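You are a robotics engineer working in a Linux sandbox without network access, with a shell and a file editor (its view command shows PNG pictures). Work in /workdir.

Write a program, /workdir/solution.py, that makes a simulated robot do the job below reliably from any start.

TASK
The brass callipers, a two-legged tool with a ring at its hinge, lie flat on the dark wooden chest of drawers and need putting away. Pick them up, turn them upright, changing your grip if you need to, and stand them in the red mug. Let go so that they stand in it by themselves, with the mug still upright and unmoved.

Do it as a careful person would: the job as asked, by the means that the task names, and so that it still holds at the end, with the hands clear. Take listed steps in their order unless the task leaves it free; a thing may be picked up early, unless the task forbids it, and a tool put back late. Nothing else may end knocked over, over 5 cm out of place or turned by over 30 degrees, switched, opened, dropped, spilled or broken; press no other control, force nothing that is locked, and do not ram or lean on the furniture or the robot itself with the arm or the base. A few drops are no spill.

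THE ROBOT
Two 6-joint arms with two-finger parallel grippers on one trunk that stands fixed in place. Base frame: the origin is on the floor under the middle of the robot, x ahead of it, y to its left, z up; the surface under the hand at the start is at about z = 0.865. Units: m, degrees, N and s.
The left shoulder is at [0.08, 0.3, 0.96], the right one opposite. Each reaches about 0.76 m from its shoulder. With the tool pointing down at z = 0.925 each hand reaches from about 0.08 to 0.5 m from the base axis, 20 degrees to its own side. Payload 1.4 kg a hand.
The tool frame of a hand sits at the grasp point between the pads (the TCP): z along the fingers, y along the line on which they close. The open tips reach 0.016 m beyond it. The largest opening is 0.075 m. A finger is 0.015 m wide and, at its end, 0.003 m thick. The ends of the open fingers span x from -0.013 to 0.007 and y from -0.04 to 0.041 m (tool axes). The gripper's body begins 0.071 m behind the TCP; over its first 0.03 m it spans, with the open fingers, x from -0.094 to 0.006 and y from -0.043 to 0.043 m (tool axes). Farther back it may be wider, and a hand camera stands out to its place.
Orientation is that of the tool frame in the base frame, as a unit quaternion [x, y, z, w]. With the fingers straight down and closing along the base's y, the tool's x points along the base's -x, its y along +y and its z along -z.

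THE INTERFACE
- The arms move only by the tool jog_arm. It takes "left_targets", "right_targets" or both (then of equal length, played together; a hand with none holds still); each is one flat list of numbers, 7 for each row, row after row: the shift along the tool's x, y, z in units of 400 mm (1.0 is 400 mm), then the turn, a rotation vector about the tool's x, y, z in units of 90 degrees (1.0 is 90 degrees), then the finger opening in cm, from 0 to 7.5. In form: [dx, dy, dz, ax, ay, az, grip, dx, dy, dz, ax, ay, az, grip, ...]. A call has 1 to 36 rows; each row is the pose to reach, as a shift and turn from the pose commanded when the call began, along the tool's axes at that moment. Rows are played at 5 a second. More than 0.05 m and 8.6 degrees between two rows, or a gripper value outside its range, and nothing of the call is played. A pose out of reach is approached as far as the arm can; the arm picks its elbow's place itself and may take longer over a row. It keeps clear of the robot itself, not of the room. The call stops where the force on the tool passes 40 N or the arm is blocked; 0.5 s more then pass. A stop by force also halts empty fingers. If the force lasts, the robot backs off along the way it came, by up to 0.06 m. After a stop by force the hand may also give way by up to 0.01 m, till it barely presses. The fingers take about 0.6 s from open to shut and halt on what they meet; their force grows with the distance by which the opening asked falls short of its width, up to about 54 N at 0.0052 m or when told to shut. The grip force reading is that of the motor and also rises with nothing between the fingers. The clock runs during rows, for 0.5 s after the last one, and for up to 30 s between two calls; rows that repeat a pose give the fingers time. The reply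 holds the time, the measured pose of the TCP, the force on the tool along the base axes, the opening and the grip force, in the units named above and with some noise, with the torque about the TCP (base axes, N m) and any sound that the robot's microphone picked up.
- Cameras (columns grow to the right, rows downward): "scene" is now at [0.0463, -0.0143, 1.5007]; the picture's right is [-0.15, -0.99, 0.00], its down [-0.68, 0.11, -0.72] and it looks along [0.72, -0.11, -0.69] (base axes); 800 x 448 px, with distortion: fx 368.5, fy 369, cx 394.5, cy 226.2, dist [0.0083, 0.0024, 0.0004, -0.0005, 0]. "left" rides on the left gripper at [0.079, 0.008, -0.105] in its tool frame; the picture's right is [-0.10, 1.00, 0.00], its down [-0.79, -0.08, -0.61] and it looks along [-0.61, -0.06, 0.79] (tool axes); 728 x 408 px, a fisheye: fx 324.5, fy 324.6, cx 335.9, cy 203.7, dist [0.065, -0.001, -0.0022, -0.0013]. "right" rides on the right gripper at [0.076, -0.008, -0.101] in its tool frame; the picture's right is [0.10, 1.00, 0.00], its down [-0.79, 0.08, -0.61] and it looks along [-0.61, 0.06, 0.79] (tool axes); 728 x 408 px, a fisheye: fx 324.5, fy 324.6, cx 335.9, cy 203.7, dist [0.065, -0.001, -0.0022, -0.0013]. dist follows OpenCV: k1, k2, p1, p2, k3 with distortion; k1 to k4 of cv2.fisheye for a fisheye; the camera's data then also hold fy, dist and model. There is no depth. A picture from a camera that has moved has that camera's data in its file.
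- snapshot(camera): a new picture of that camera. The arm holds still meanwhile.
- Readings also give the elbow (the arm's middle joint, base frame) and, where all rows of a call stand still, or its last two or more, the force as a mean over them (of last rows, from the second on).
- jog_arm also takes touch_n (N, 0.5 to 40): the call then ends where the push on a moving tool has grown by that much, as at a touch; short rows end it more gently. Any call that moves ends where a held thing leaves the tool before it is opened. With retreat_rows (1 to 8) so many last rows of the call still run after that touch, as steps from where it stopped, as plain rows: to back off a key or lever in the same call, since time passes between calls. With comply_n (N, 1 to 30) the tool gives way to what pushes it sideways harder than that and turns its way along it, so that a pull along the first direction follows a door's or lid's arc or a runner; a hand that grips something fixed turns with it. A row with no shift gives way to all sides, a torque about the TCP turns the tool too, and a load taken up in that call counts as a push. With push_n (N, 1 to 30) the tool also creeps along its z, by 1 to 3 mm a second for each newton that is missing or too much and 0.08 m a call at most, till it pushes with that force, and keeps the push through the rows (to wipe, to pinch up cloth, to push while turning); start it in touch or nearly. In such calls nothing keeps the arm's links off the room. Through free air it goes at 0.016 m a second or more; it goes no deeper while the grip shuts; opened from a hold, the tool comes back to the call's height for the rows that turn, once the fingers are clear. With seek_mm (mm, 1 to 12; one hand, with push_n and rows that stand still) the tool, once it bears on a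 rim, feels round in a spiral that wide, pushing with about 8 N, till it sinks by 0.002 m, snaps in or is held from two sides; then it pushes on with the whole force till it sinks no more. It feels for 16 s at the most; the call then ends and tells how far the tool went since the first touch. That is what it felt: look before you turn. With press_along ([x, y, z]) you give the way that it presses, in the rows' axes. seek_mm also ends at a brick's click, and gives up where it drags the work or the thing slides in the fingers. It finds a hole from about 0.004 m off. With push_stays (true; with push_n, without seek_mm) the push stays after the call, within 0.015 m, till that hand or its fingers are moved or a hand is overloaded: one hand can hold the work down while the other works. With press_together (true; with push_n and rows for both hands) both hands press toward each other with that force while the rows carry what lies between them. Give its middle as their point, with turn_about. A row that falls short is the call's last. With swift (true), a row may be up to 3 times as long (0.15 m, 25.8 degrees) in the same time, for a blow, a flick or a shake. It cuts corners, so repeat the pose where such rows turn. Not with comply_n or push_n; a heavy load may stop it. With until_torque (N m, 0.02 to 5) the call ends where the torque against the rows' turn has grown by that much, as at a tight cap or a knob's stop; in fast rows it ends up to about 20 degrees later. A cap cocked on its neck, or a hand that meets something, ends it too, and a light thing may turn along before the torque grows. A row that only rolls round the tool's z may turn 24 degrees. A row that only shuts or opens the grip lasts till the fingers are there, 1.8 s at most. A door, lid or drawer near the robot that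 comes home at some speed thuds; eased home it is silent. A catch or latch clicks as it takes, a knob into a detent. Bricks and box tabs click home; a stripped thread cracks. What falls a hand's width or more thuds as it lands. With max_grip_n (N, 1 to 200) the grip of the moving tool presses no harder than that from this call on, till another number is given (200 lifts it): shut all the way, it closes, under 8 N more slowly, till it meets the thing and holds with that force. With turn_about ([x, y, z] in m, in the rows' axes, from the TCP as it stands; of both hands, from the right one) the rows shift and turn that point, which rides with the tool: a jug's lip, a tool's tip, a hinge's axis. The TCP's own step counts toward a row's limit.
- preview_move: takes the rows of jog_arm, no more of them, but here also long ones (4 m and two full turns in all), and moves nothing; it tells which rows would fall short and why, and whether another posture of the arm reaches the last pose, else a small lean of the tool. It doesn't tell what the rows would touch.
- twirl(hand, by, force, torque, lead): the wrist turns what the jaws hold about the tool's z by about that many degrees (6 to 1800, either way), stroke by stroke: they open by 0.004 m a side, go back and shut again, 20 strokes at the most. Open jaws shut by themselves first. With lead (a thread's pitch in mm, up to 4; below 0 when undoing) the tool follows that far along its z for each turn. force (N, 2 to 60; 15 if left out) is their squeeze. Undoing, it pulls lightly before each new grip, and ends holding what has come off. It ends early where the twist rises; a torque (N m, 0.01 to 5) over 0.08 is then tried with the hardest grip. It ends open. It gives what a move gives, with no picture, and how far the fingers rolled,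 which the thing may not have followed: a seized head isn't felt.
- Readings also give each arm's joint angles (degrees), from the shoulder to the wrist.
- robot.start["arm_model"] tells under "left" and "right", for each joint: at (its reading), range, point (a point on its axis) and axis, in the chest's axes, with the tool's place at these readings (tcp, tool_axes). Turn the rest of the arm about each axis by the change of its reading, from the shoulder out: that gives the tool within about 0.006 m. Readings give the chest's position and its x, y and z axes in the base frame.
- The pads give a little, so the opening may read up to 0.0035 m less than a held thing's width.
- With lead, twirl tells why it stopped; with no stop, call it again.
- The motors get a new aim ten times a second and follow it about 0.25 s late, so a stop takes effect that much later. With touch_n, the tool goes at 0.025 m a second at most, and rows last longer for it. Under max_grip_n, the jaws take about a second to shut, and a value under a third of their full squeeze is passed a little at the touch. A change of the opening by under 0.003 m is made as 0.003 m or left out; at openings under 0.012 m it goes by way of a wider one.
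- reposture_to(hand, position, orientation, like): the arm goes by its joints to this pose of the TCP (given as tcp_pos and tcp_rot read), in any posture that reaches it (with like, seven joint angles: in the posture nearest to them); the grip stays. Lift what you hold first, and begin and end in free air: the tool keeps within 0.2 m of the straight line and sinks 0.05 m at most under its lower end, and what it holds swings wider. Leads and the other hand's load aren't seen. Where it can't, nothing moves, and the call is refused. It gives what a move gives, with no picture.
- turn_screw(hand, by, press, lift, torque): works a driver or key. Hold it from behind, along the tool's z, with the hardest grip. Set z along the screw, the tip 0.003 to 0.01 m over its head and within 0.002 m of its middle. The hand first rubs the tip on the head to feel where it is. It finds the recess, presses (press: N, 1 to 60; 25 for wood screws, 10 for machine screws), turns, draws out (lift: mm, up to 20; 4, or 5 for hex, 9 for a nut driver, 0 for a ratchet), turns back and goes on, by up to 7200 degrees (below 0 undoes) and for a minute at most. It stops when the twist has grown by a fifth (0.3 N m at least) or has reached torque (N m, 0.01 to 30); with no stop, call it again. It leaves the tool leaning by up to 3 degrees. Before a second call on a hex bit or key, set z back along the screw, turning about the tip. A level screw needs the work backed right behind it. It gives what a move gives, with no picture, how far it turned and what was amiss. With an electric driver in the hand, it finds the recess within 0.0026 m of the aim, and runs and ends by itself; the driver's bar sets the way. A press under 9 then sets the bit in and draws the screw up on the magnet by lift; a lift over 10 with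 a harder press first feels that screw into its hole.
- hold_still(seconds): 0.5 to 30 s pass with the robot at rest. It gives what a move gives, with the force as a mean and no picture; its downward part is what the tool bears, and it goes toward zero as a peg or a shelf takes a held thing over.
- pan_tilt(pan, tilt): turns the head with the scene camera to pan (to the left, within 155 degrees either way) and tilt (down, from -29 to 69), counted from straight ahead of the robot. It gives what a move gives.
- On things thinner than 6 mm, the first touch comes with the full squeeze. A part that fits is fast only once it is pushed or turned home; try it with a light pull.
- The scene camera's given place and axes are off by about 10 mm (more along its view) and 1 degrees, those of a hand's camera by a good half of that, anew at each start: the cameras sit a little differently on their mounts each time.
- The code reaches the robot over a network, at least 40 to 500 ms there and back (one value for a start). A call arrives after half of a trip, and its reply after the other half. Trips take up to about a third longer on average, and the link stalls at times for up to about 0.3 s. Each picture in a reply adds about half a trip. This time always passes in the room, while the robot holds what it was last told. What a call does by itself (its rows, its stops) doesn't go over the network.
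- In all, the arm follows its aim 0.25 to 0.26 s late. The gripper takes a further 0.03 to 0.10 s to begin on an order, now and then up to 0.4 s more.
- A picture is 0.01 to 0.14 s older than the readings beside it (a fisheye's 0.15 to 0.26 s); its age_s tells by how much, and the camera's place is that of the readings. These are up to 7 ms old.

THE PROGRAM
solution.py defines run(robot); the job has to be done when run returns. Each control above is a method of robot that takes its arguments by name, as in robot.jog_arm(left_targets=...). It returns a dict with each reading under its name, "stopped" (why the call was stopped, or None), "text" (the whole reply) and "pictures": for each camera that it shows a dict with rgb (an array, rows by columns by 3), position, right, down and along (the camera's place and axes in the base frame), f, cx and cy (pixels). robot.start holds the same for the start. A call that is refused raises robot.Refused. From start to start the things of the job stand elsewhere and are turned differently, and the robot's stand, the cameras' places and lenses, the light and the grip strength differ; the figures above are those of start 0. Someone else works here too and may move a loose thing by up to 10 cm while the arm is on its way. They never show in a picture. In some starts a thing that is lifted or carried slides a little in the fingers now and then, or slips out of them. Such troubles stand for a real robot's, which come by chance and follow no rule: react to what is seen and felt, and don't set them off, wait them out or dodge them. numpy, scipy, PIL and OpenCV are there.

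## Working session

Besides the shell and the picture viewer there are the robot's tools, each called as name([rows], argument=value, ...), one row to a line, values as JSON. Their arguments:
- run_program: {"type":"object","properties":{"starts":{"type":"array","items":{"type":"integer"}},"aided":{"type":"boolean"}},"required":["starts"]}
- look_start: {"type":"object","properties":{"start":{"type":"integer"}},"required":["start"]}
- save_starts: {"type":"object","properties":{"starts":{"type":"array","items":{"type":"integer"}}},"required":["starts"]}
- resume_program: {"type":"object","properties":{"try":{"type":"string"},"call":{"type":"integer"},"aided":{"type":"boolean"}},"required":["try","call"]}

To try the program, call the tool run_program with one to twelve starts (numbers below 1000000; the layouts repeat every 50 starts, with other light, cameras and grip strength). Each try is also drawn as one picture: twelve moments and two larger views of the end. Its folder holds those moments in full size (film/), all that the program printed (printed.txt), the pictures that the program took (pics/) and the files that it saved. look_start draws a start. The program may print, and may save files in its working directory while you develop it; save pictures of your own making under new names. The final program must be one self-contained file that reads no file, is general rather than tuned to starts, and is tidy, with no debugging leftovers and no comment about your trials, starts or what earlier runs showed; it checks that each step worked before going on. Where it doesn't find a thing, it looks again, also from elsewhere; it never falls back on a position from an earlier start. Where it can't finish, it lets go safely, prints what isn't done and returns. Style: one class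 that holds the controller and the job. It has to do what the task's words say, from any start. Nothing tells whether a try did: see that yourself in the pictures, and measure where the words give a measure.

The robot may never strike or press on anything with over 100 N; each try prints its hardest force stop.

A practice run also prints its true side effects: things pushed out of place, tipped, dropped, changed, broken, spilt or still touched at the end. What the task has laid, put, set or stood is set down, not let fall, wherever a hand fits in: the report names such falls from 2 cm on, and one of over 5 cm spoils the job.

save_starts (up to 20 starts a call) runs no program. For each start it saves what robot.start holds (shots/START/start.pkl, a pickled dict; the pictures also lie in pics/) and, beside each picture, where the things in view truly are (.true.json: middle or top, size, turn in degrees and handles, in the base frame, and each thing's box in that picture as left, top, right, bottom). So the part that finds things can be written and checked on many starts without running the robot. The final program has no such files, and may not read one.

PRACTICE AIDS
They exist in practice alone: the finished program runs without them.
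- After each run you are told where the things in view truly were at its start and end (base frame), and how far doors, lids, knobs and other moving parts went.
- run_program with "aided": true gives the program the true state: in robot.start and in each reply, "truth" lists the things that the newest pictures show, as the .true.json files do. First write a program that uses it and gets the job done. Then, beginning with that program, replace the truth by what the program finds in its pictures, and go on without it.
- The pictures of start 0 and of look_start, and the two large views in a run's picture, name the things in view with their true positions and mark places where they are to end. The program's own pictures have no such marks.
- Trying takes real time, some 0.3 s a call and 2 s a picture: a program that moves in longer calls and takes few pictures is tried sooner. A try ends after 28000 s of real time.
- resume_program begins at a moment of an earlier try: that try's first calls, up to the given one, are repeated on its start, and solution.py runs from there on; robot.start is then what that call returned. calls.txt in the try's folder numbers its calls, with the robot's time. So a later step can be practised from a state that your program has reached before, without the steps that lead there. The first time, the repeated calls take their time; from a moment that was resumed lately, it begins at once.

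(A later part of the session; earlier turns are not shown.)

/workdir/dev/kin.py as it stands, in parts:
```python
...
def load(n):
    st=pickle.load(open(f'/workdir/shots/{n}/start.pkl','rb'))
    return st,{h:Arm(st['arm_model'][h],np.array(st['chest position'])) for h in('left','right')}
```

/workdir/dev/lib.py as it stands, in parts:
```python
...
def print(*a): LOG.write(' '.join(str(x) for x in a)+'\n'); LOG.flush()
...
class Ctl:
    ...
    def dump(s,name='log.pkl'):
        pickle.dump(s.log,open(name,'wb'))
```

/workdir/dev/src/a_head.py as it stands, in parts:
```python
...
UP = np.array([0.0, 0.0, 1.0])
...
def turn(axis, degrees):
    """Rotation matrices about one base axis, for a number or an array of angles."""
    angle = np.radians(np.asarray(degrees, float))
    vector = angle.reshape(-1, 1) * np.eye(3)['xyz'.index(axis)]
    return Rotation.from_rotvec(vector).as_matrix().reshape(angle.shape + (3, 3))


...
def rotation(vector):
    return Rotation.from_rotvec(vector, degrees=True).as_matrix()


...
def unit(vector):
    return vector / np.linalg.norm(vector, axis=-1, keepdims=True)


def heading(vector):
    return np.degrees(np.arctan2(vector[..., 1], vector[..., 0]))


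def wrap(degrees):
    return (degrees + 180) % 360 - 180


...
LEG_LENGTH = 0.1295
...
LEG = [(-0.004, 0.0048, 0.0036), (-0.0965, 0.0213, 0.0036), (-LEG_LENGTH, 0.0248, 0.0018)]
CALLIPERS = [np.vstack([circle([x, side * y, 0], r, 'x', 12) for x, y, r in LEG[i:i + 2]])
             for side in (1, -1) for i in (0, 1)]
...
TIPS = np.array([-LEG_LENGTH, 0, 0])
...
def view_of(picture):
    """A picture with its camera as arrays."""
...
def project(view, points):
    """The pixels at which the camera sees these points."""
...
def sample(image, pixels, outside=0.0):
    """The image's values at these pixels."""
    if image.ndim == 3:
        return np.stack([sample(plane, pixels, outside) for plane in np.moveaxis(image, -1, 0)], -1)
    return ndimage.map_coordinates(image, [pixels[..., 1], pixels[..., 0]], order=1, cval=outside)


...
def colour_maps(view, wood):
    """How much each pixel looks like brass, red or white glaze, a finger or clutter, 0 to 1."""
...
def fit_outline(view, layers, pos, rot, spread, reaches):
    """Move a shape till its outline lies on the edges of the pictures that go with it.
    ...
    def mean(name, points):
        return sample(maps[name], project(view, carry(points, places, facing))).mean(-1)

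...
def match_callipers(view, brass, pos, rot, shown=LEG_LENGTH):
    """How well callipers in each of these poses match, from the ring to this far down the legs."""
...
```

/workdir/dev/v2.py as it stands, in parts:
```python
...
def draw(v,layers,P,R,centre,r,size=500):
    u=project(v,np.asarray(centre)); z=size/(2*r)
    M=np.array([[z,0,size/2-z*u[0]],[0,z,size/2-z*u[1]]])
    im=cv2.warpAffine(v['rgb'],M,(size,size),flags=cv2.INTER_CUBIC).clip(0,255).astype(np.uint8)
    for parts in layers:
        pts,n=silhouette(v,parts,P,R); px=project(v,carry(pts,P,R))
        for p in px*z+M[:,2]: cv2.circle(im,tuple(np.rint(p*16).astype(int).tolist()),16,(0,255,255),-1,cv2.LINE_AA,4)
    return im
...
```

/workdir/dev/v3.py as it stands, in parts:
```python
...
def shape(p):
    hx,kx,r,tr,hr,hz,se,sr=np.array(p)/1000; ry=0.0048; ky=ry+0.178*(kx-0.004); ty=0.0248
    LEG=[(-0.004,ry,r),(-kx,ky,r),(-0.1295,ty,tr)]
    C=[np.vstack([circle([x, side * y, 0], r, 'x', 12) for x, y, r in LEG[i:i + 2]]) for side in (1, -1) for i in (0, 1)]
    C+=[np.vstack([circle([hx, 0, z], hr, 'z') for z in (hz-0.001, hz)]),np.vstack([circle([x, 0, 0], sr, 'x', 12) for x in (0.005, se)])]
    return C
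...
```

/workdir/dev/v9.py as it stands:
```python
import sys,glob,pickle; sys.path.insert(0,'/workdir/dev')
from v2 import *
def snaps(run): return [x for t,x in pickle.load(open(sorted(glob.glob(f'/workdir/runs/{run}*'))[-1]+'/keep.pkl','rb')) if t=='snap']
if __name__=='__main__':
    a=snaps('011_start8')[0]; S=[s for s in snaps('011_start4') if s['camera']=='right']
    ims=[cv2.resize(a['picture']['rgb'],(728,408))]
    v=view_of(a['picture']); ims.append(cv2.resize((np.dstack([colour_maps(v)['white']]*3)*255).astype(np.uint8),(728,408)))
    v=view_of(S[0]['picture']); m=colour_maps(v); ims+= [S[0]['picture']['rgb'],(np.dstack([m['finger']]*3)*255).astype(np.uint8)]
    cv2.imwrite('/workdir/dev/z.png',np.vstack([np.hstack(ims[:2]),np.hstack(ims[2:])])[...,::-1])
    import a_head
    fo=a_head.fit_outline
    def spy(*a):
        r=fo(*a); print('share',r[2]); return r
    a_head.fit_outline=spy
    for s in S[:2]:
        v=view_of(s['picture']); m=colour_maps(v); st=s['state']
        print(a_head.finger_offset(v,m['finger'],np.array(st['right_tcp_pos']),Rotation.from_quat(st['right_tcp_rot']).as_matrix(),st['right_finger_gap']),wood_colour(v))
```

```bash
cd /workdir; cat > dev/held_new.py <<'E'
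import os; os.environ['OMP_NUM_THREADS']=os.environ['OPENBLAS_NUM_THREADS']='1'
import sys; sys.path.insert(0,'/workdir/dev')
from v9 import *
from multiprocessing import Pool
D=pickle.load(open('/tmp/held.pkl','rb'))
def find_held2(view, brass, tips, axes):
    ray = unit(tips - view['pos'])
    aside = unit(np.cross(ray, UP))
    shifts = (np.arange(-0.03, 0.0301, 0.0015)[:, None, None] * aside
              + np.arange(-0.03, 0.0151, 0.003)[:, None] * UP).reshape(-1, 3)
    size = int(0.014 * view['focal'][0] / np.linalg.norm(tips - view['pos'])) | 1
    thin = cv2.morphologyEx(brass, cv2.MORPH_TOPHAT, np.ones((size, size)))
    down = np.r_[np.linspace(0.06, LEG_LENGTH - 0.003, 10), LEG_LENGTH + 0.003]
    spine = np.interp(down, [-x for x, _, _ in LEG], [y for _, y, _ in LEG])
    legs = np.array([np.c_[-down, side * spine, 0 * down] for side in (1, -1)]) - TIPS
    best=(-np.inf,)
    for lean, twist in product(range(-8, 9, 2), range(-12, 13, 4)):
        rot = rotation(lean * unit(ray*[1,1,0])) @ axes @ turn('x', twist)
        apart = np.clip(2 * spine * abs(rot[:,1] @ aside) / 0.007, 0, 1)
        seen = sample(thin, project(view, tips + shifts[:, None, None] + legs @ rot.T))
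        weights = (1 + apart) * np.r_[np.ones(10), -1]
        scores = ((seen - 0.35) * weights).sum((1, 2)) - (twist/12)**2
        if scores.max() > best[0]:
            best = scores.max(), tips + shifts[scores.argmax()] - rot @ TIPS, rot
    pos, rot, (share,) = fit_outline(view, [(brass, CALLIPERS)], *best[1:],
                                     [0.003] * 3 + [2, 2, 3], (4, 3, 2, 2))
    return pos + rot @ TIPS, rot, share
def job(i):
    x=D[i]; v=view_of(x['pic']); v['pos'],v['rot']=x['pos'],x['rot']; m=colour_maps(v,x['wood'])
    t0=time.process_time(); r=find_held2(v,m['brass'],x['tips'],x['axes']); return *r,time.process_time()-t0
if __name__=='__main__':
    with Pool(2) as p: R=p.map(job,range(len(D)))
    pickle.dump(R,open('/tmp/held_new.pkl','wb')); print(np.mean([r[3] for r in R]))
E
cat > dev/held_cmp.py <<'E'
import sys; sys.path.insert(0,'/workdir/dev')
from v9 import *
D=pickle.load(open('/tmp/held.pkl','rb')); R=pickle.load(open('/tmp/held_new.pkl','rb')); ims=[]
for cam in ('scene','hand'):
    E=[]
    for x,(p,ax,sh,_) in zip(D,R):
        if (x['cam']=='scene')!=(cam=='scene'): continue
        ray=unit(x['true']-x['pos']); ac=unit(np.cross(ray,x['tax'])); up=np.cross(ac,ray); e=(x['old']-x['true'])*1000; f=(p-x['true'])*1000
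        tw=lambda a: wrap(heading(a[:,1])-90-heading(x['tax']))
        row=(e@ac,f@ac,e@up,f@up,x['share'],sh,tw(x['axes']),tw(x['oldax']),tw(ax))
        if min(sh,x['share'])>0.4: E.append(row)
        if max(sh,x['share'])>0.4 and (abs((e-f)@ac)>2 or (cam=='hand' and abs(f@up)>8)):
            print(len(ims)//2,x['run'],x['n'],cam,np.round(row,1).tolist())
            v=view_of(x['pic']); v['pos'],v['rot']=x['pos'],x['rot']; r=0.07*v['focal'][0]/np.linalg.norm(p-v['pos'])
            for P,A in ((x['old'],x['oldax']),(p,ax)): ims.append(draw(v,[CALLIPERS],P-A@TIPS,A,x['true']+0.04*UP,r,230))
    E=np.array(E); print(cam,len(E)); np.set_printoptions(suppress=True,linewidth=150); print(np.percentile(E,[0,5,50,95,100],axis=0).round(2))
ims=ims[:48]
while len(ims)%8: ims.append(ims[0]*0)
cv2.imwrite('/workdir/dev/z.png',np.vstack([np.hstack(ims[i:i+8]) for i in range(0,len(ims),8)])[...,::-1])
E
python3 dev/held_new.py; python3 dev/held_cmp.py
```

```text
0.09060078906666669
0 s/016_start6 78 scene [2.2, -0.2, -2.9, 14.0, 0.6, 0.3, 0.9, 1.8, 5.3]
1 /017_start20 52 scene [-7.2, -9.3, 1.3, -3.9, 0.6, 0.6, 0.1, -0.1, -3.8]
2 /018_start24 50 scene [-8.9, -6.1, 2.5, 14.3, 0.8, 0.7, 0.5, 1.2, 9.2]
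3 020_start113 70 scene [0.7, -5.0, -13.6, 7.3, 0.5, 0.6, 1.4, 1.4, 16.5]
4 020_start113 87 scene [2.1, -7.6, -4.9, -8.4, 0.4, 0.5, 1.9, 2.4, 17.4]
scene 67
[[ -8.88  -9.32 -13.61  -8.4    0.4    0.4   -4.02  -3.2   -6.82]
 [ -5.29  -6.02  -3.98  -3.67   0.43   0.43  -1.56  -1.18  -4.49]
 [  0.22  -0.3    1.89   3.58   0.6    0.6    0.65   0.86   0.02]
 [  7.03   6.16   8.22  11.68   0.78   0.74   4.8    4.55   6.95]
 [ 10.43   9.58  18.    15.48   0.86   0.77   6.     7.01  17.43]]
5 s/015_start1 54 hand [0.0, 5.0, -1.4, 1.8, 0.7, 0.7, 1.4, -0.9, -11.7]
6 s/015_start1 56 hand [0.4, 0.8, 1.1, 13.5, 0.7, 0.6, 1.4, 0.7, 4.0]
7 s/015_start1 64 hand [-0.4, 3.9, 3.5, 3.8, 0.7, 0.8, 1.6, 2.0, -8.0]
8 s/015_start2 66 hand [-0.8, 4.2, 2.0, 4.7, 0.8, 0.8, 1.6, 3.9, -8.0]
9 s/015_start4 81 hand [-0.2, -0.6, 1.9, -9.3, 0.7, 0.7, -1.7, 2.8, 5.0]
10 s/015_start5 51 hand [-0.2, 7.0, -1.5, -1.9, 0.7, 0.7, 0.2, 0.8, -13.6]
11 s/015_start5 58 hand [-2.3, -1.6, -1.4, 19.1, 0.8, 0.6, 0.3, 0.5, 7.8]
12 s/015_start5 60 hand [0.5, 5.4, 0.3, 17.3, 0.8, 0.7, 0.3, 2.7, -11.9]
13 s/015_start5 65 hand [1.3, 6.3, 0.7, 17.2, 0.8, 0.7, 0.3, 1.7, -12.7]
14 s/015_start7 85 hand [-2.8, -2.4, -1.3, 9.0, 0.7, 0.7, 1.0, 1.2, -0.3]
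15 /016_start12 47 hand [-0.1, -7.0, 4.7, 4.5, 0.7, 0.5, -1.4, 1.2, 12.6]
16 /016_start14 47 hand [-1.1, 2.9, 1.6, 20.5, 0.8, 0.6, 1.4, 1.1, 11.3]
17 s/016_start6 80 hand [0.1, 2.1, 3.0, 19.1, 0.7, 0.4, 0.9, 0.5, 6.0]
18 s/016_start6 91 hand [-0.1, -2.7, 2.9, -2.9, 0.8, 0.7, 0.1, 0.2, 7.8]
19 s/016_start8 48 hand [-2.0, 1.4, 5.7, 30.7, 0.8, 0.6, 1.1, 3.1, 12.2]
20 s/016_start8 58 hand [-1.8, 1.6, -1.6, 20.6, 0.8, 0.6, 0.3, 0.4, 10.0]
21 /017_start16 52 hand [3.7, 2.2, 22.0, 18.1, 0.4, 0.5, 0.5, 2.4, 3.9]
22 /017_start16 67 hand [-2.1, -3.0, 4.9, -18.9, 0.5, 0.4, 2.6, 3.1, 6.1]
23 /017_start16 69 hand [0.1, -0.3, 4.4, 11.1, 0.7, 0.7, 2.6, 0.9, 5.5]
24 /017_start16 77 hand [-5.3, -2.6, -0.2, -3.2, 0.6, 0.7, 2.6, 1.6, 6.4]
25 /017_start16 92 hand [0.7, 0.5, 2.4, 12.2, 0.8, 0.7, 2.7, -0.4, 6.0]
26 /017_start16 100 hand [-5.1, -0.4, 16.0, -4.8, 0.5, 0.5, 2.4, 2.9, 2.0]
27 /017_start16 110 hand [2.6, 3.1, 1.9, 13.4, 0.5, 0.5, 6.0, 4.7, 4.3]
28 /017_start17 67 hand [-2.1, -3.0, 1.9, 8.7, 0.7, 0.6, 0.2, -0.6, 10.3]
29 /017_start17 73 hand [-1.2, -1.8, 1.7, 10.5, 0.7, 0.6, 0.2, -1.2, 10.8]
30 /017_start18 46 hand [-2.5, 1.1, -1.1, 15.3, 0.8, 0.6, 1.2, 0.2, 8.5]
31 /017_start18 48 hand [-3.9, -3.9, 1.6, 10.1, 0.9, 0.7, 1.2, 0.0, 8.3]
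32 /017_start18 57 hand [-2.2, 1.3, 0.7, 10.9, 0.7, 0.6, 0.8, 0.5, 8.9]
33 /017_start19 88 hand [-2.0, -7.1, 3.2, -9.2, 0.8, 0.7, -0.3, 0.2, 6.4]
34 /017_start21 53 hand [-2.1, -5.5, -11.3, 2.1, 0.7, 0.6, 0.6, 0.5, 4.3]
35 /017_start22 183 hand [-1.2, 2.0, 13.4, 14.1, 0.6, 0.6, -1.8, 2.6, 10.3]
36 /017_start22 194 hand [-0.1, 3.4, 2.4, 4.7, 0.8, 0.6, -1.6, -1.4, 9.1]
37 /017_start28 71 hand [-1.7, -2.4, 3.1, 15.1, 0.7, 0.6, 4.9, 4.5, 9.4]
38 /018_start11 54 hand [-0.5, 4.9, -1.0, 2.2, 0.7, 0.7, 0.2, -1.7, -14.3]
39 /018_start11 61 hand [-0.3, -0.2, 2.0, 9.6, 0.8, 0.8, 0.8, -1.7, 1.5]
40 /018_start11 63 hand [1.3, 5.0, -0.5, 2.0, 0.7, 0.7, 0.7, -1.5, -10.9]
41 /018_start23 65 hand [-4.6, -4.5, 13.0, 8.2, 0.8, 0.8, 1.4, -0.5, -2.3]
42 /018_start23 67 hand [-2.9, -2.0, 1.7, 9.9, 0.9, 0.8, 1.3, -0.4, 4.8]
43 /018_start25 58 hand [0.4, 6.3, 0.5, 0.6, 0.8, 0.8, 0.2, -0.9, -12.9]
44 /018_start26 77 hand [-0.3, 1.1, 2.4, 18.7, 0.6, 0.6, -0.4, 1.1, 7.5]
45 /018_start26 88 hand [-1.9, 2.1, 12.9, 21.9, 0.6, 0.5, -0.8, -2.8, 8.3]
46 /018_start26 94 hand [-0.6, 3.6, 2.8, 20.0, 0.7, 0.5, -0.8, -0.0, 7.4]
47 /018_start27 51 hand [-4.2, -1.5, 2.6, 13.8, 0.7, 0.6, 1.7, 4.1, 12.0]
48 /018_start27 61 hand [-5.4, -1.7, 0.2, 12.2, 0.8, 0.6, 0.8, 1.0, 10.2]
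49 /018_start29 84 hand [-0.4, -4.6, 7.0, 5.0, 0.8, 0.7, -2.2, -0.8, 9.5]
50 s/018_start3 75 hand [-6.3, -6.8, -6.7, -9.6, 0.7, 0.7, 5.4, 7.5, 10.9]
51 s/018_start3 86 hand [-3.3, -10.0, 3.2, -14.7, 0.9, 0.6, 5.9, 0.0, 11.5]
52 /019_start50 64 hand [-0.5, 5.1, 1.0, -0.1, 0.5, 0.7, -0.3, -0.8, -15.6]
53 /019_start50 74 hand [-1.6, 5.1, -2.9, 0.3, 0.6, 0.7, -1.1, -2.3, -15.3]
54 /019_start52 80 hand [-2.7, 5.4, 3.2, -8.9, 0.6, 0.6, -0.7, 2.3, -15.3]
55 /019_start52 91 hand [0.3, 7.4, 4.4, 9.5, 0.8, 0.7, -0.4, 0.4, -13.4]
56 /019_start54 46 hand [0.7, -0.5, 3.3, -9.8, 0.8, 0.8, -3.9, 1.5, 6.3]
57 /019_start54 55 hand [-0.5, -1.8, 1.4, -11.7, 0.8, 0.8, -3.9, 0.1, 5.1]
58 /019_start54 61 hand [0.3, -0.7, 1.2, -9.2, 0.8, 0.7, -4.0, 0.1, 3.7]
59 /019_start62 113 hand [0.4, 4.2, 4.8, 23.3, 0.7, 0.5, -1.0, 1.8, 9.5]
60 /019_start62 123 hand [-1.1, -1.0, 7.7, 8.2, 0.7, 0.7, -1.1, 0.8, 0.2]
61 /019_start62 128 hand [-1.2, -1.1, 8.0, 10.3, 0.8, 0.7, -1.0, 1.4, 0.2]
62 /019_start66 75 hand [-1.8, 1.4, 6.2, 19.8, 0.7, 0.6, 1.2, 2.9, 8.3]
63 /019_start66 84 hand [-0.9, 2.4, 3.3, 23.3, 0.8, 0.6, 1.4, 1.1, 8.3]
64 /019_start71 71 hand [-2.1, -2.8, -1.0, -21.8, 0.8, 0.5, 1.5, -1.4, 4.4]
65 020_start101 68 hand [-2.8, -2.0, -4.8, 15.6, 0.7, 0.6, 0.2, -4.4, -4.7]
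66 020_start101 74 hand [1.9, 4.9, -11.8, 13.1, 0.8, 0.6, 0.4, -1.7, -4.4]
67 020_start101 88 hand [1.5, 1.4, -12.1, -11.0, 0.9, 0.9, 1.2, -2.8, -3.2]
68 020_start103 76 hand [-10.0, 0.3, -3.8, 4.2, 0.7, 0.8, 8.9, 16.0, -1.1]
69 020_start103 86 hand [-11.9, -1.2, -6.5, 5.1, 0.6, 0.8, 8.5, 14.6, -3.1]
70 020_start105 57 hand [-0.3, 5.7, 0.1, 15.2, 0.7, 0.6, -0.4, 1.2, -12.5]
71 020_start105 67 hand [1.4, 5.4, 1.4, 15.1, 0.8, 0.8, -0.4, 1.5, -9.7]
72 020_start105 72 hand [-0.3, 5.3, 0.2, 3.6, 0.8, 0.8, -0.4, 0.8, -11.9]
73 020_start108 75 hand [-1.8, 0.0, 0.2, 20.1, 0.8, 0.6, -4.0, -0.7, 7.5]
74 020_start108 82 hand [0.7, 0.5, 2.5, 10.0, 0.8, 0.8, -4.1, -2.5, 3.7]
75 020_start109 167 hand [-2.5, -4.7, 1.0, 4.3, 0.7, 0.7, 0.1, 1.4, 9.0]
76 020_start109 181 hand [-2.2, -5.4, 4.5, 3.8, 0.7, 0.7, -0.1, 2.5, 8.9]
77 020_start110 72 hand [-1.6, -1.7, -0.2, 10.9, 0.7, 0.7, 0.8, -1.2, -3.3]
78 020_start113 72 hand [-3.7, -3.7, 3.9, 12.2, 0.7, 0.6, 1.4, 0.3, -3.1]
79 020_start115 73 hand [6.0, 4.9, 2.8, 13.8, 0.8, 0.7, -2.3, -0.8, 5.3]
80 020_start117 53 hand [-0.7, -0.5, 1.4, 25.4, 0.7, 0.6, 0.4, -3.1, 13.0]
81 020_start122 115 hand [0.7, -4.9, 13.1, 2.7, 0.6, 0.5, 1.8, 3.6, 12.9]
82 020_start125 65 hand [0.2, 4.9, 1.5, 15.9, 0.7, 0.7, -0.0, -2.9, -14.6]
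83 020_start127 46 hand [-3.4, 0.1, 2.1, 10.3, 0.7, 0.7, 1.1, 1.1, 9.0]
84 020_start127 56 hand [-1.9, 1.7, -1.4, 12.3, 0.7, 0.6, 1.6, 1.8, 9.5]
85 020_start127 61 hand [-2.5, 1.2, 0.8, 13.2, 0.7, 0.6, 1.5, 1.7, 9.0]
hand 238
[[-11.86 -10.   -12.07 -21.83   0.46   0.41  -4.14  -4.65 -15.59]
 [ -5.01  -5.12  -3.88  -5.08   0.62   0.54  -2.42  -2.8  -11.76]
 [ -0.38   0.02   1.49   2.62   0.77   0.75   0.4    0.09   1.55]
 [  3.94   5.29   7.75  17.49   0.85   0.84   4.93   3.8   10.24]
 [  7.59   7.66  16.04  30.7    0.9    0.89   8.93  16.02  13.44]]
```

View /workdir/dev/z.png

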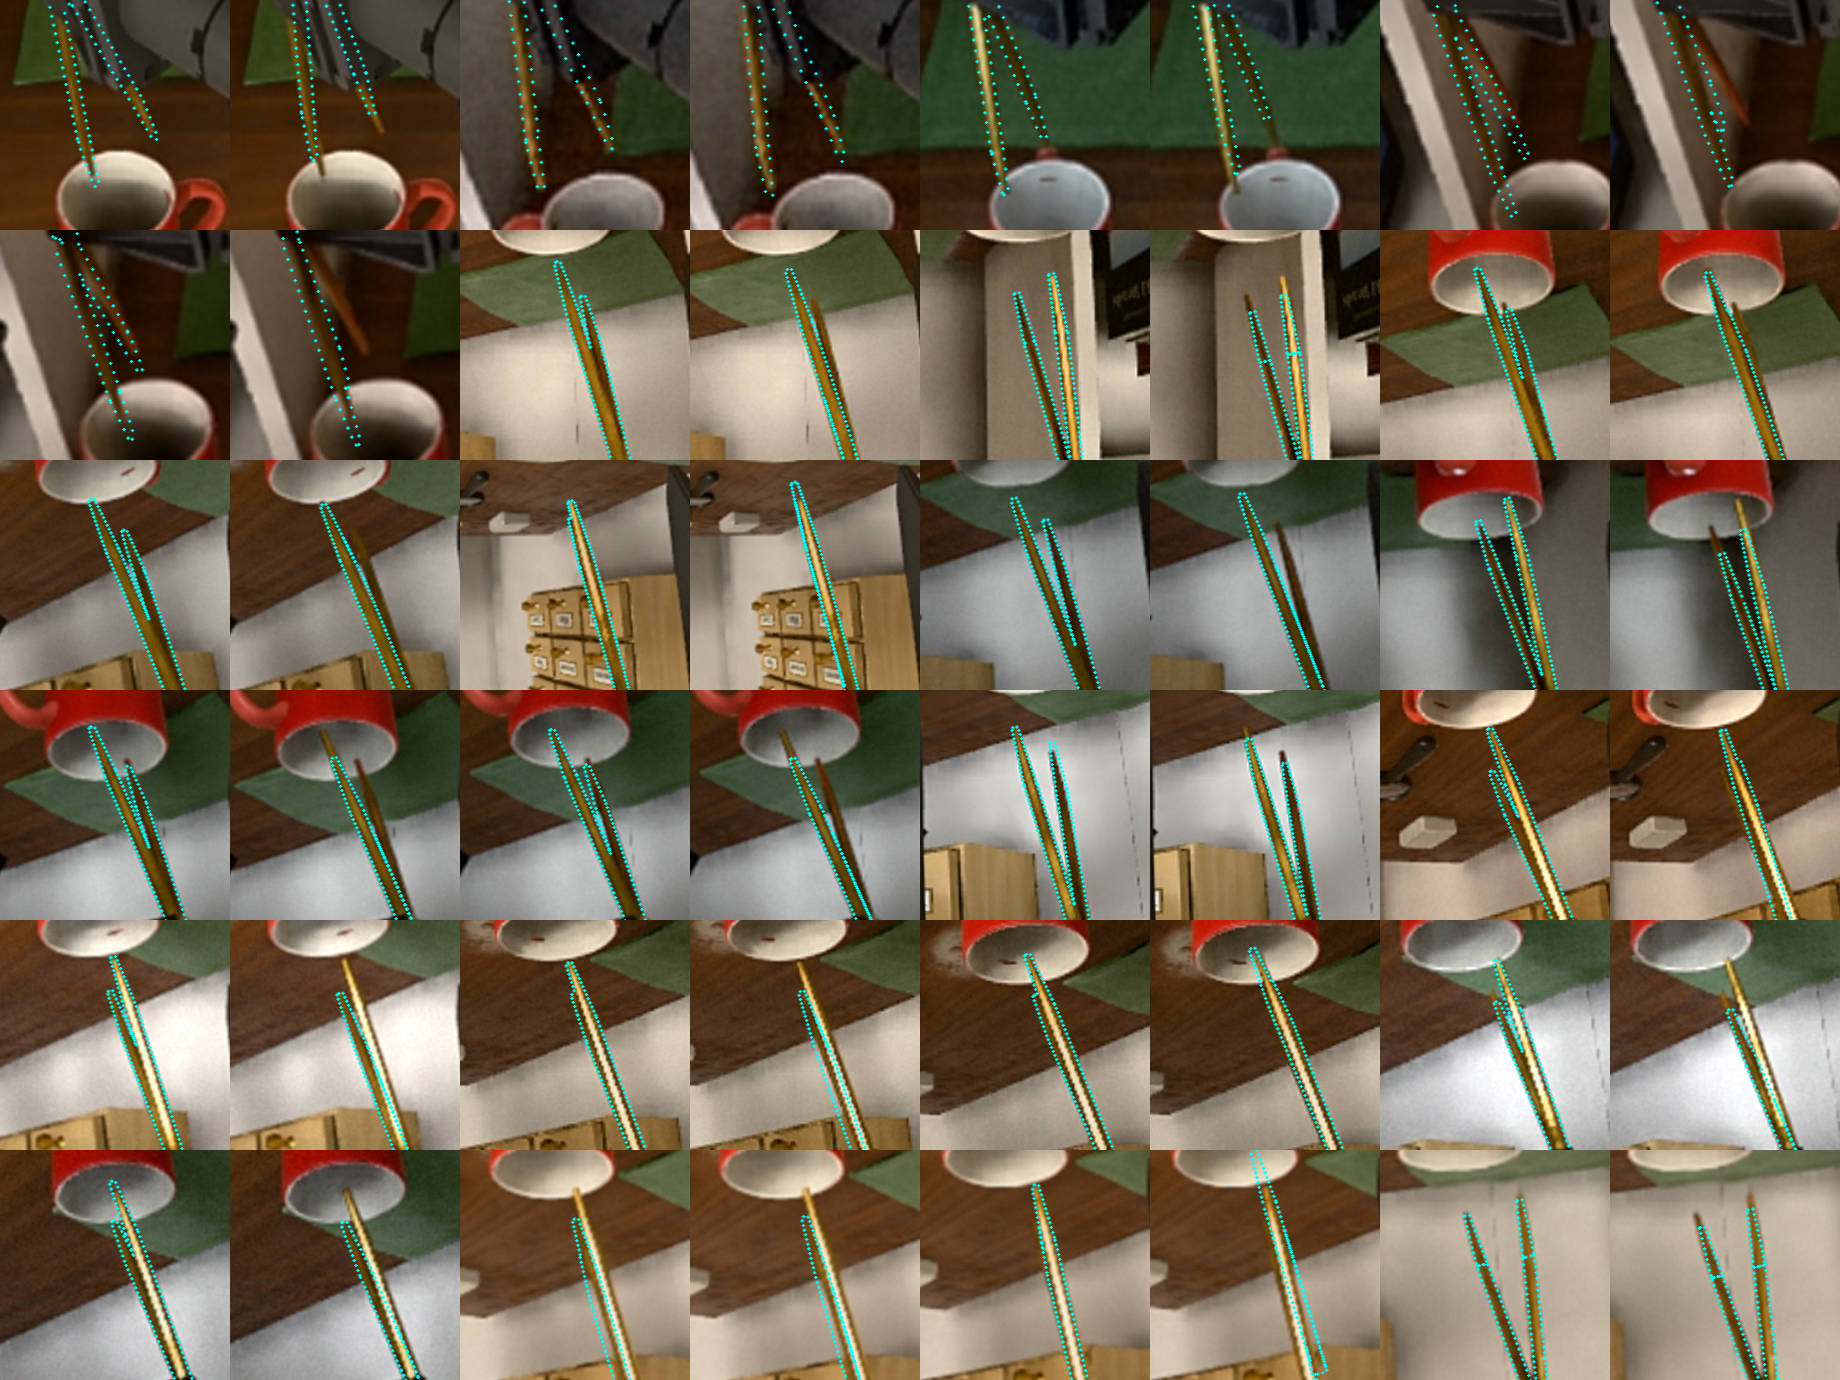

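```bash
cd /workdir; cat > dev/held_new.py <<'E'
import os; os.environ['OMP_NUM_THREADS']=os.environ['OPENBLAS_NUM_THREADS']='1'
import sys; sys.path.insert(0,'/workdir/dev')
from v9 import *
from multiprocessing import Pool
D=pickle.load(open('/tmp/held.pkl','rb'))
def legs_map(view, brass, tips):
    r, g, b = np.moveaxis(cv2.GaussianBlur(view['rgb'], (0, 0), 0.6), -1, 0)
    warm = np.clip(np.minimum((r - b) / 0.7, (r - g) / 0.15) / (r + 15), 0, 1)
    size = int(0.02 * view['focal'][0] / np.linalg.norm(tips - view['pos'])) | 1
    return np.maximum(brass, cv2.morphologyEx(warm, cv2.MORPH_TOPHAT, np.ones((size, size))))
def find_held2(view, brass, tips, axes):
    brass = legs_map(view, brass, tips)
    ahead = unit((tips - view['pos']) * [1, 1, 0])
    shifts = (np.arange(-0.03, 0.0301, 0.0015)[:, None, None] * np.cross(ahead, UP)
              + np.arange(-0.03, 0.0151, 0.003)[:, None] * UP).reshape(-1, 3)
    turns = rotation(np.outer(range(-8, 9, 2), ahead)) @ axes
    rot = np.repeat(turns, len(shifts), 0)
    pos = tips + np.tile(shifts, (len(turns), 1)) - rot @ TIPS
    best = match_callipers(view, brass, pos, rot).argmax()
    pos, rot, (share,) = fit_outline(view, [(brass, CALLIPERS)], pos[best], rot[best],
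                                     [0.003] * 3 + [2] * 3, (4, 3, 2, 2))
    return pos + rot @ TIPS, rot, share
def job(i):
    x=D[i]; v=view_of(x['pic']); v['pos'],v['rot']=x['pos'],x['rot']; m=colour_maps(v,x['wood'])
    t0=time.process_time(); r=find_held2(v,m['brass'],x['tips'],x['axes']); return *r,time.process_time()-t0
if __name__=='__main__':
    with Pool(2) as p: R=p.map(job,range(len(D)))
    pickle.dump(R,open('/tmp/held_new.pkl','wb')); print(np.mean([r[3] for r in R]))
    ims=[]
    for x in D[3::21][:16]:
        v=view_of(x['pic']); v['pos'],v['rot']=x['pos'],x['rot']; m=colour_maps(v,x['wood']); r=0.08*v['focal'][0]/np.linalg.norm(x['true']-v['pos'])
        for im in (v['rgb'],np.dstack([m['brass']]*3)*255,np.dstack([legs_map(v,m['brass'],x['tips'])]*3)*255):
            ims.append(draw({**v,'rgb':im},[],None,None,x['true']+0.04*UP,r,150))
    cv2.imwrite('/workdir/dev/z1.png',np.vstack([np.hstack(ims[i:i+12]) for i in range(0,len(ims),12)])[...,::-1])
E
python3 dev/held_new.py; python3 dev/held_cmp.py
```

```text
0.07816211382727278
0 /017_start19 77 scene [2.1, 4.2, -0.5, -4.1, 0.5, 0.5, 0.0, 0.3, -0.1]
1 /017_start20 52 scene [-7.2, -9.2, 1.3, -7.4, 0.6, 0.6, 0.1, -0.1, -0.2]
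2 020_start113 70 scene [0.7, 2.7, -13.6, 6.6, 0.5, 0.6, 1.4, 1.4, 1.5]
3 020_start117 49 scene [-23.8, -2.0, 15.6, -0.1, 0.4, 0.7, 0.4, 0.2, 0.0]
scene 68
[[ -8.88  -9.21 -13.61  -7.99   0.4    0.41  -4.02  -3.2   -3.05]
 [ -5.25  -5.34  -3.94  -5.72   0.43   0.45  -1.54  -1.17  -1.03]
 [  0.24  -0.13   1.78   2.45   0.6    0.64   0.66   0.89   0.57]
 [  7.     6.74   8.22   7.24   0.78   0.79   4.78   4.52   4.62]
 [ 10.43  11.04  18.    15.12   0.86   0.83   6.     7.01   5.89]]
4 /017_start16 67 hand [-2.1, -2.0, 4.9, -18.0, 0.5, 0.4, 2.6, 3.1, 3.8]
5 /017_start16 100 hand [-5.1, -0.3, 16.0, -11.8, 0.5, 0.7, 2.4, 2.9, 0.9]
6 /017_start16 120 hand [1.1, 0.7, -1.8, -11.5, 0.5, 0.6, 6.7, 7.6, 5.8]
7 /017_start21 53 hand [-2.1, -2.0, -11.3, -17.2, 0.7, 0.7, 0.6, 0.5, 1.6]
8 /017_start21 62 hand [-1.4, -1.8, 0.1, -17.2, 0.8, 0.7, 0.9, -0.4, 1.3]
9 /017_start22 183 hand [-1.2, -0.9, 13.4, 8.3, 0.6, 0.7, -1.8, 2.6, 0.9]
10 /018_start23 65 hand [-4.6, -4.5, 13.0, 10.3, 0.8, 0.8, 1.4, -0.5, -1.3]
11 s/018_start3 75 hand [-6.3, -6.4, -6.7, -8.8, 0.7, 0.7, 5.4, 7.5, 8.5]
12 s/018_start3 86 hand [-3.3, -8.4, 3.2, 3.3, 0.9, 0.7, 5.9, 0.0, 8.5]
13 /019_start52 91 hand [0.3, 0.7, 4.4, 9.0, 0.8, 0.7, -0.4, 0.4, 0.6]
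14 /019_start54 48 hand [4.1, 4.2, -9.3, -9.1, 0.7, 0.8, -3.9, -1.8, -2.0]
15 /019_start62 115 hand [6.8, 7.0, -5.8, -8.1, 0.8, 0.8, -0.9, 1.5, 0.9]
16 /019_start62 123 hand [-1.1, -1.0, 7.7, 8.3, 0.7, 0.7, -1.1, 0.8, 0.3]
17 /019_start71 62 hand [-1.7, -1.0, -3.4, -19.2, 0.7, 0.5, 1.5, -0.2, 1.1]
18 /019_start71 71 hand [-2.1, -0.5, -1.0, -22.5, 0.8, 0.6, 1.5, -1.4, 1.9]
19 020_start101 74 hand [1.9, 1.8, -11.8, -11.1, 0.8, 0.8, 0.4, -1.7, -1.6]
20 020_start101 88 hand [1.5, 1.3, -12.1, -10.4, 0.9, 0.9, 1.2, -2.8, -2.1]
21 020_start103 78 hand [3.9, 4.4, 8.7, 10.1, 0.8, 0.8, 8.9, 7.3, 6.9]
22 020_start103 84 hand [3.7, 3.6, 15.6, 20.0, 0.7, 0.7, 8.6, 2.7, 6.5]
23 020_start103 86 hand [-11.9, -15.6, -6.5, -7.5, 0.6, 0.5, 8.5, 14.6, 12.3]
24 020_start115 56 hand [-4.2, -3.9, -9.3, -12.8, 0.7, 0.7, -3.1, -0.9, -0.9]
hand 240
[[-11.86 -15.65 -12.07 -22.5    0.46   0.44  -4.14  -4.65  -3.71]
 [ -5.01  -4.96  -3.82  -8.17   0.61   0.64  -2.34  -2.8   -2.15]
 [ -0.36  -0.31   1.49   1.05   0.77   0.78   0.4    0.11   0.4 ]
 [  3.93   4.     7.72   5.92   0.85   0.86   4.96   3.93   3.82]
 [  7.59   7.62  16.04  19.96   0.9    0.89   8.93  16.02  16.03]]
```

View /workdir/dev/z1.png

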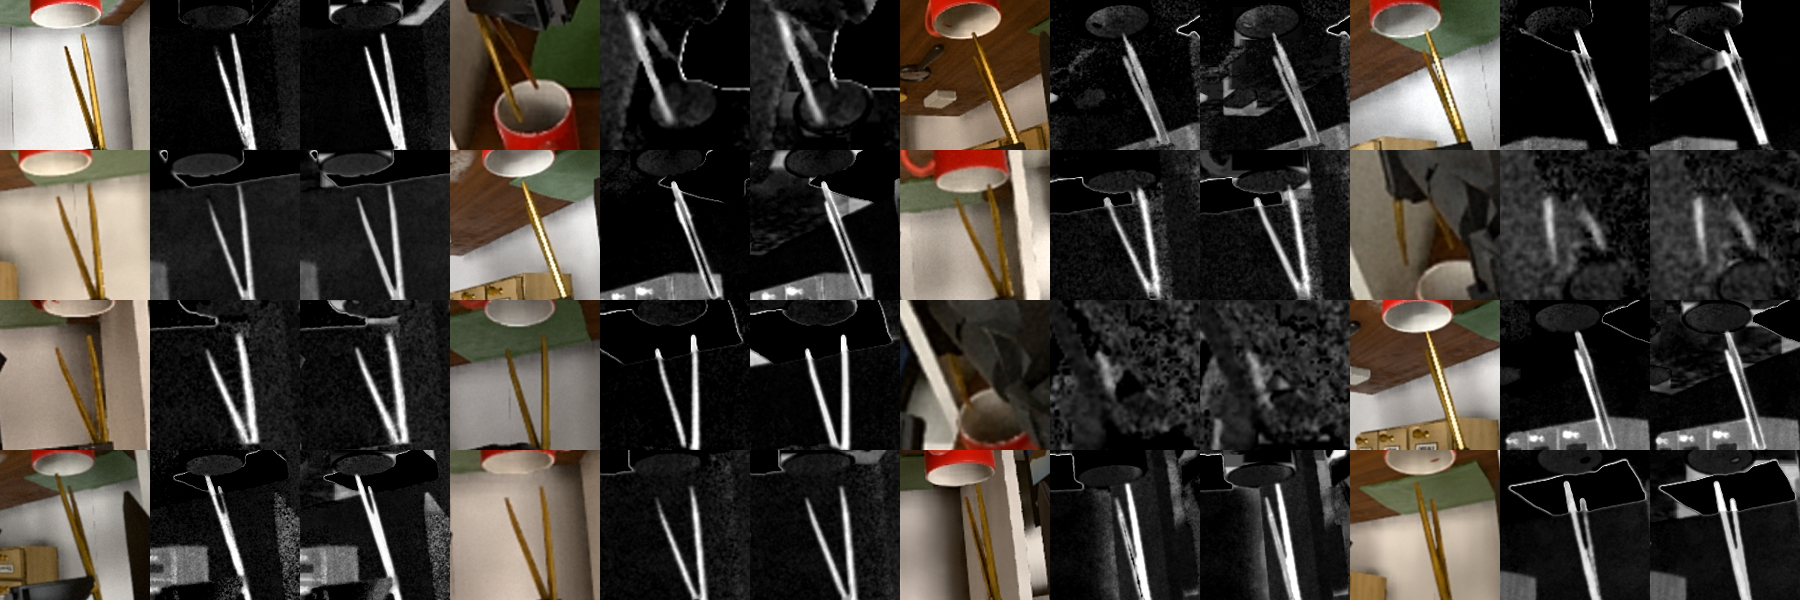

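```bash
cd /workdir; cat > dev/held_new.py <<'E'
import os; os.environ['OMP_NUM_THREADS']=os.environ['OPENBLAS_NUM_THREADS']='1'
import sys; sys.path.insert(0,'/workdir/dev')
from v9 import *
from multiprocessing import Pool
D=pickle.load(open('/tmp/held.pkl','rb'))
def find_held2(view, brass, tips, axes,mode):
    ahead = unit((tips - view['pos']) * [1, 1, 0])
    drops=np.arange(-0.03, 0.0151, 0.003)
    shifts = (np.arange(-0.03, 0.0301, 0.0015)[:, None, None] * np.cross(ahead, UP)
              + drops[:, None] * UP).reshape(-1, 3)
    turns = rotation(np.outer(range(-8, 9, 2), ahead)) @ axes
    rot = np.repeat(turns, len(shifts), 0)
    pos = tips + np.tile(shifts, (len(turns), 1)) - rot @ TIPS
    sc=match_callipers(view, brass, pos, rot)
    if mode==0:
        best=sc.argmax()
        pos, rot, (share,) = fit_outline(view, [(brass, CALLIPERS)], pos[best], rot[best],[0.003] * 3 + [2,2,2], (4, 3, 2, 2))
    if mode==1:
        best=sc.argmax()
        pos, rot, (share,) = fit_outline(view, [(brass, CALLIPERS)], pos[best], rot[best],[0.003,0.003,0.008] + [2,2,1], (6,4, 3, 2, 2))
    if mode==2:
        sc=sc.reshape(len(turns),-1,len(drops)); fits=[]
        for k in range(0,len(drops),3):
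            i,j=np.unravel_index(sc[:,:,k].argmax(),sc.shape[:2]); b=(i*sc.shape[1]+j)*len(drops)+k
            fits.append(fit_outline(view, [(brass, CALLIPERS)], pos[b], rot[b],[0.003] * 3 + [2,2,2], (4, 3, 2, 2)))
        pos,rot,(share,)=max(fits,key=lambda f:f[2][0])
    return pos + rot @ TIPS, rot, share
def job(i):
    x=D[i]; v=view_of(x['pic']); v['pos'],v['rot']=x['pos'],x['rot']; m=colour_maps(v,x['wood'])
    return [find_held2(v,m['brass'],x['tips'],x['axes'],k) for k in range(3)]
if __name__=='__main__':
    with Pool(2) as p: R=p.map(job,range(len(D)))
    pickle.dump(R,open('/tmp/held_new.pkl','wb'))
E
cat > dev/held_cmp.py <<'E'
import sys; sys.path.insert(0,'/workdir/dev')
from v9 import *
np.set_printoptions(suppress=True,linewidth=150)
D=pickle.load(open('/tmp/held.pkl','rb')); R=pickle.load(open('/tmp/held_new.pkl','rb'))
for name,lo,hi in (('face',0,62),('mid',62,78),('edge',78,91)):
    E=[]
    for x,r in zip(D,R):
        if x['cam']=='scene': continue
        ray=unit(x['true']-x['pos']); ac=unit(np.cross(ray,x['tax'])); up=np.cross(ac,ray)
        ang=np.degrees(np.arcsin(abs(unit(ray*[1,1,0])@x['axes'][:,1])))
        if not lo<=ang<hi: continue
        P=[x['old']]+[k[0] for k in r]
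        E.append([(p-x['true'])@up*1000 for p in P]+[(p-x['true'])@ac*1000 for p in P]+[x['share']]+[k[2] for k in r])
    E=np.array(E); print(name,len(E)); print(np.percentile(E,[0,5,50,95,100],axis=0).round(2)); print(E.std(0).round(2))
E
python3 dev/held_new.py; python3 dev/held_cmp.py
```

```text
face 88
[[ -9.33 -10.17  -9.76 -11.24  -8.03  -8.29  -8.28  -8.56   0.62   0.63   0.63   0.65]
 [ -3.45  -5.05  -7.18  -7.73  -5.6   -5.85  -5.89  -5.85   0.68   0.69   0.68   0.69]
 [  1.02   0.12  -2.49  -1.24   1.05   0.99   0.94   0.97   0.8    0.79   0.78   0.8 ]
 [  5.16   3.67   6.22   4.18   5.93   5.91   6.     5.83   0.86   0.85   0.84   0.85]
 [ 15.6   19.75  21.92   6.53   7.59   7.73   7.87   7.61   0.87   0.88   0.87   0.89]]
[3.26 4.02 4.97 3.64 3.31 3.39 3.43 3.37 0.06 0.05 0.05 0.05]
mid 78
[[-11.8  -12.34 -18.19 -20.32  -5.01  -5.11  -5.14  -5.01   0.51   0.53   0.52   0.52]
 [ -3.36  -4.31  -7.9   -8.41  -2.69  -2.7   -2.71  -2.59   0.64   0.65   0.65   0.65]
 [  1.39   1.54   1.54   0.49  -0.32  -0.26  -0.34  -0.26   0.75   0.75   0.75   0.76]
 [  4.78   4.1    4.31   4.89   2.06   1.85   1.83   1.87   0.84   0.84   0.84   0.85]
 [  6.12  12.04  10.35   6.76   2.71   2.53   2.82   2.54   0.87   0.86   0.85   0.88]]
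[2.76 3.33 4.42 4.5  1.44 1.4  1.42 1.4  0.06 0.07 0.06 0.06]
edge 75
[[-12.07 -19.76 -18.78 -17.65 -11.86 -17.67 -19.63  -8.18   0.37   0.39   0.39   0.5 ]
 [ -6.54 -17.21 -15.3  -10.91  -5.33  -5.63  -5.54  -4.75   0.48   0.48   0.51   0.54]
 [  2.1    1.7    0.81  -0.6   -1.72  -1.38  -1.39  -1.19   0.74   0.73   0.71   0.75]
 [ 13.16   8.02   7.5    9.06   1.74   1.5    2.1    1.95   0.84   0.85   0.84   0.84]
 [ 21.99  18.25  20.57  13.68   3.67   2.35   3.03   2.61   0.9    0.9    0.86   0.9 ]]
[5.68 7.11 6.84 5.53 2.42 2.8  3.27 1.85 0.1  0.1  0.1  0.08]
```

```bash
cd /workdir; cat > dev/held_new.py <<'E'
import os; os.environ['OMP_NUM_THREADS']=os.environ['OPENBLAS_NUM_THREADS']='1'
import sys; sys.path.insert(0,'/workdir/dev')
from v9 import *
from multiprocessing import Pool
D=pickle.load(open('/tmp/held.pkl','rb'))
def find_held2(view, brass, tips, axes):
    ahead = unit((tips - view['pos']) * [1, 1, 0])
    aside, lean = (a.reshape(-1, 1) for a in np.meshgrid(np.arange(-0.03, 0.0301, 0.0015), range(-8, 9, 2)))
    rot = rotation(lean * ahead) @ axes
    fits = []
    for height in np.arange(-0.028, 0.015, 0.007):
        pos = tips + aside * np.cross(ahead, UP) + height * UP - rot @ TIPS
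        best = match_callipers(view, brass, pos, rot).argmax()
        fits.append(fit_outline(view, [(brass, CALLIPERS)], pos[best], rot[best],[0.003] * 3 + [2,2,2], (4, 3, 2, 2)))
    out=[]
    for w in (0,0.5,1.5):
        pos,rot,(share,)=max(fits,key=lambda f:f[2][0]+w*match_callipers(view,brass,f[0],f[1]))
        out.append((pos + rot @ TIPS, rot, share))
    return out
def job(i):
    x=D[i]; v=view_of(x['pic']); v['pos'],v['rot']=x['pos'],x['rot']; m=colour_maps(v,x['wood'])
    return find_held2(v,m['brass'],x['tips'],x['axes'])
if __name__=='__main__':
    with Pool(2) as p: R=p.map(job,range(len(D)))
    pickle.dump(R,open('/tmp/held_new.pkl','wb'))
E
time python3 dev/held_new.py; python3 dev/held_cmp.py
```

```text
face 88
[[-9.33 -9.68 -7.06 -3.   -8.03 -8.29 -8.29 -7.82  0.62  0.67  0.64  0.62]
 [-3.45 -7.74 -1.76 -1.51 -5.6  -5.9  -5.81 -5.81  0.68  0.7   0.69  0.69]
 [ 1.02 -0.57  2.01  2.45  1.05  0.97  0.97  0.97  0.8   0.8   0.79  0.79]
 [ 5.16  3.97  4.9   5.    5.93  5.87  5.66  5.66  0.86  0.85  0.85  0.85]
 [15.6   6.39  8.46  9.04  7.59  7.64  6.93  6.93  0.87  0.88  0.88  0.88]]
[3.26 3.55 2.44 2.14 3.31 3.35 3.29 3.28 0.06 0.05 0.05 0.05]
mid 78
[[-11.8  -12.34 -12.34 -12.34  -5.01  -5.09  -5.09  -5.09   0.51   0.53   0.53   0.53]
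 [ -3.36  -7.01  -2.87  -2.87  -2.69  -2.56  -2.56  -2.55   0.64   0.65   0.65   0.64]
 [  1.39  -0.32   1.62   1.76  -0.32  -0.29  -0.32  -0.29   0.75   0.76   0.75   0.75]
 [  4.78   3.09   3.84   3.96   2.06   1.96   1.96   1.96   0.84   0.85   0.84   0.84]
 [  6.12   4.64   4.64   4.66   2.71   2.49   2.35   2.35   0.87   0.87   0.86   0.86]]
[2.76 3.5  2.69 2.69 1.44 1.42 1.4  1.4  0.06 0.07 0.06 0.06]
edge 75
[[-12.07 -11.66 -17.65 -20.94 -11.86  -8.2   -8.2   -8.2    0.37   0.5    0.5    0.45]
 [ -6.54  -9.19 -12.1  -14.11  -5.33  -4.7   -5.03  -5.3    0.48   0.55   0.54   0.53]
 [  2.1   -1.52   1.77   2.38  -1.72  -1.27  -1.34  -1.34   0.74   0.76   0.74   0.73]
 [ 13.16   7.42   7.74   7.74   1.74   1.     1.56   1.56   0.84   0.85   0.84   0.84]
 [ 21.99  17.13  17.13  11.15   3.67   3.3    2.72   2.72   0.9    0.91   0.9    0.9 ]]
[5.68 5.02 5.56 6.12 2.42 1.82 1.89 1.93 0.1  0.08 0.08 0.09]
real	0m19.372s
user	0m35.389s
sys	0m1.946s
```

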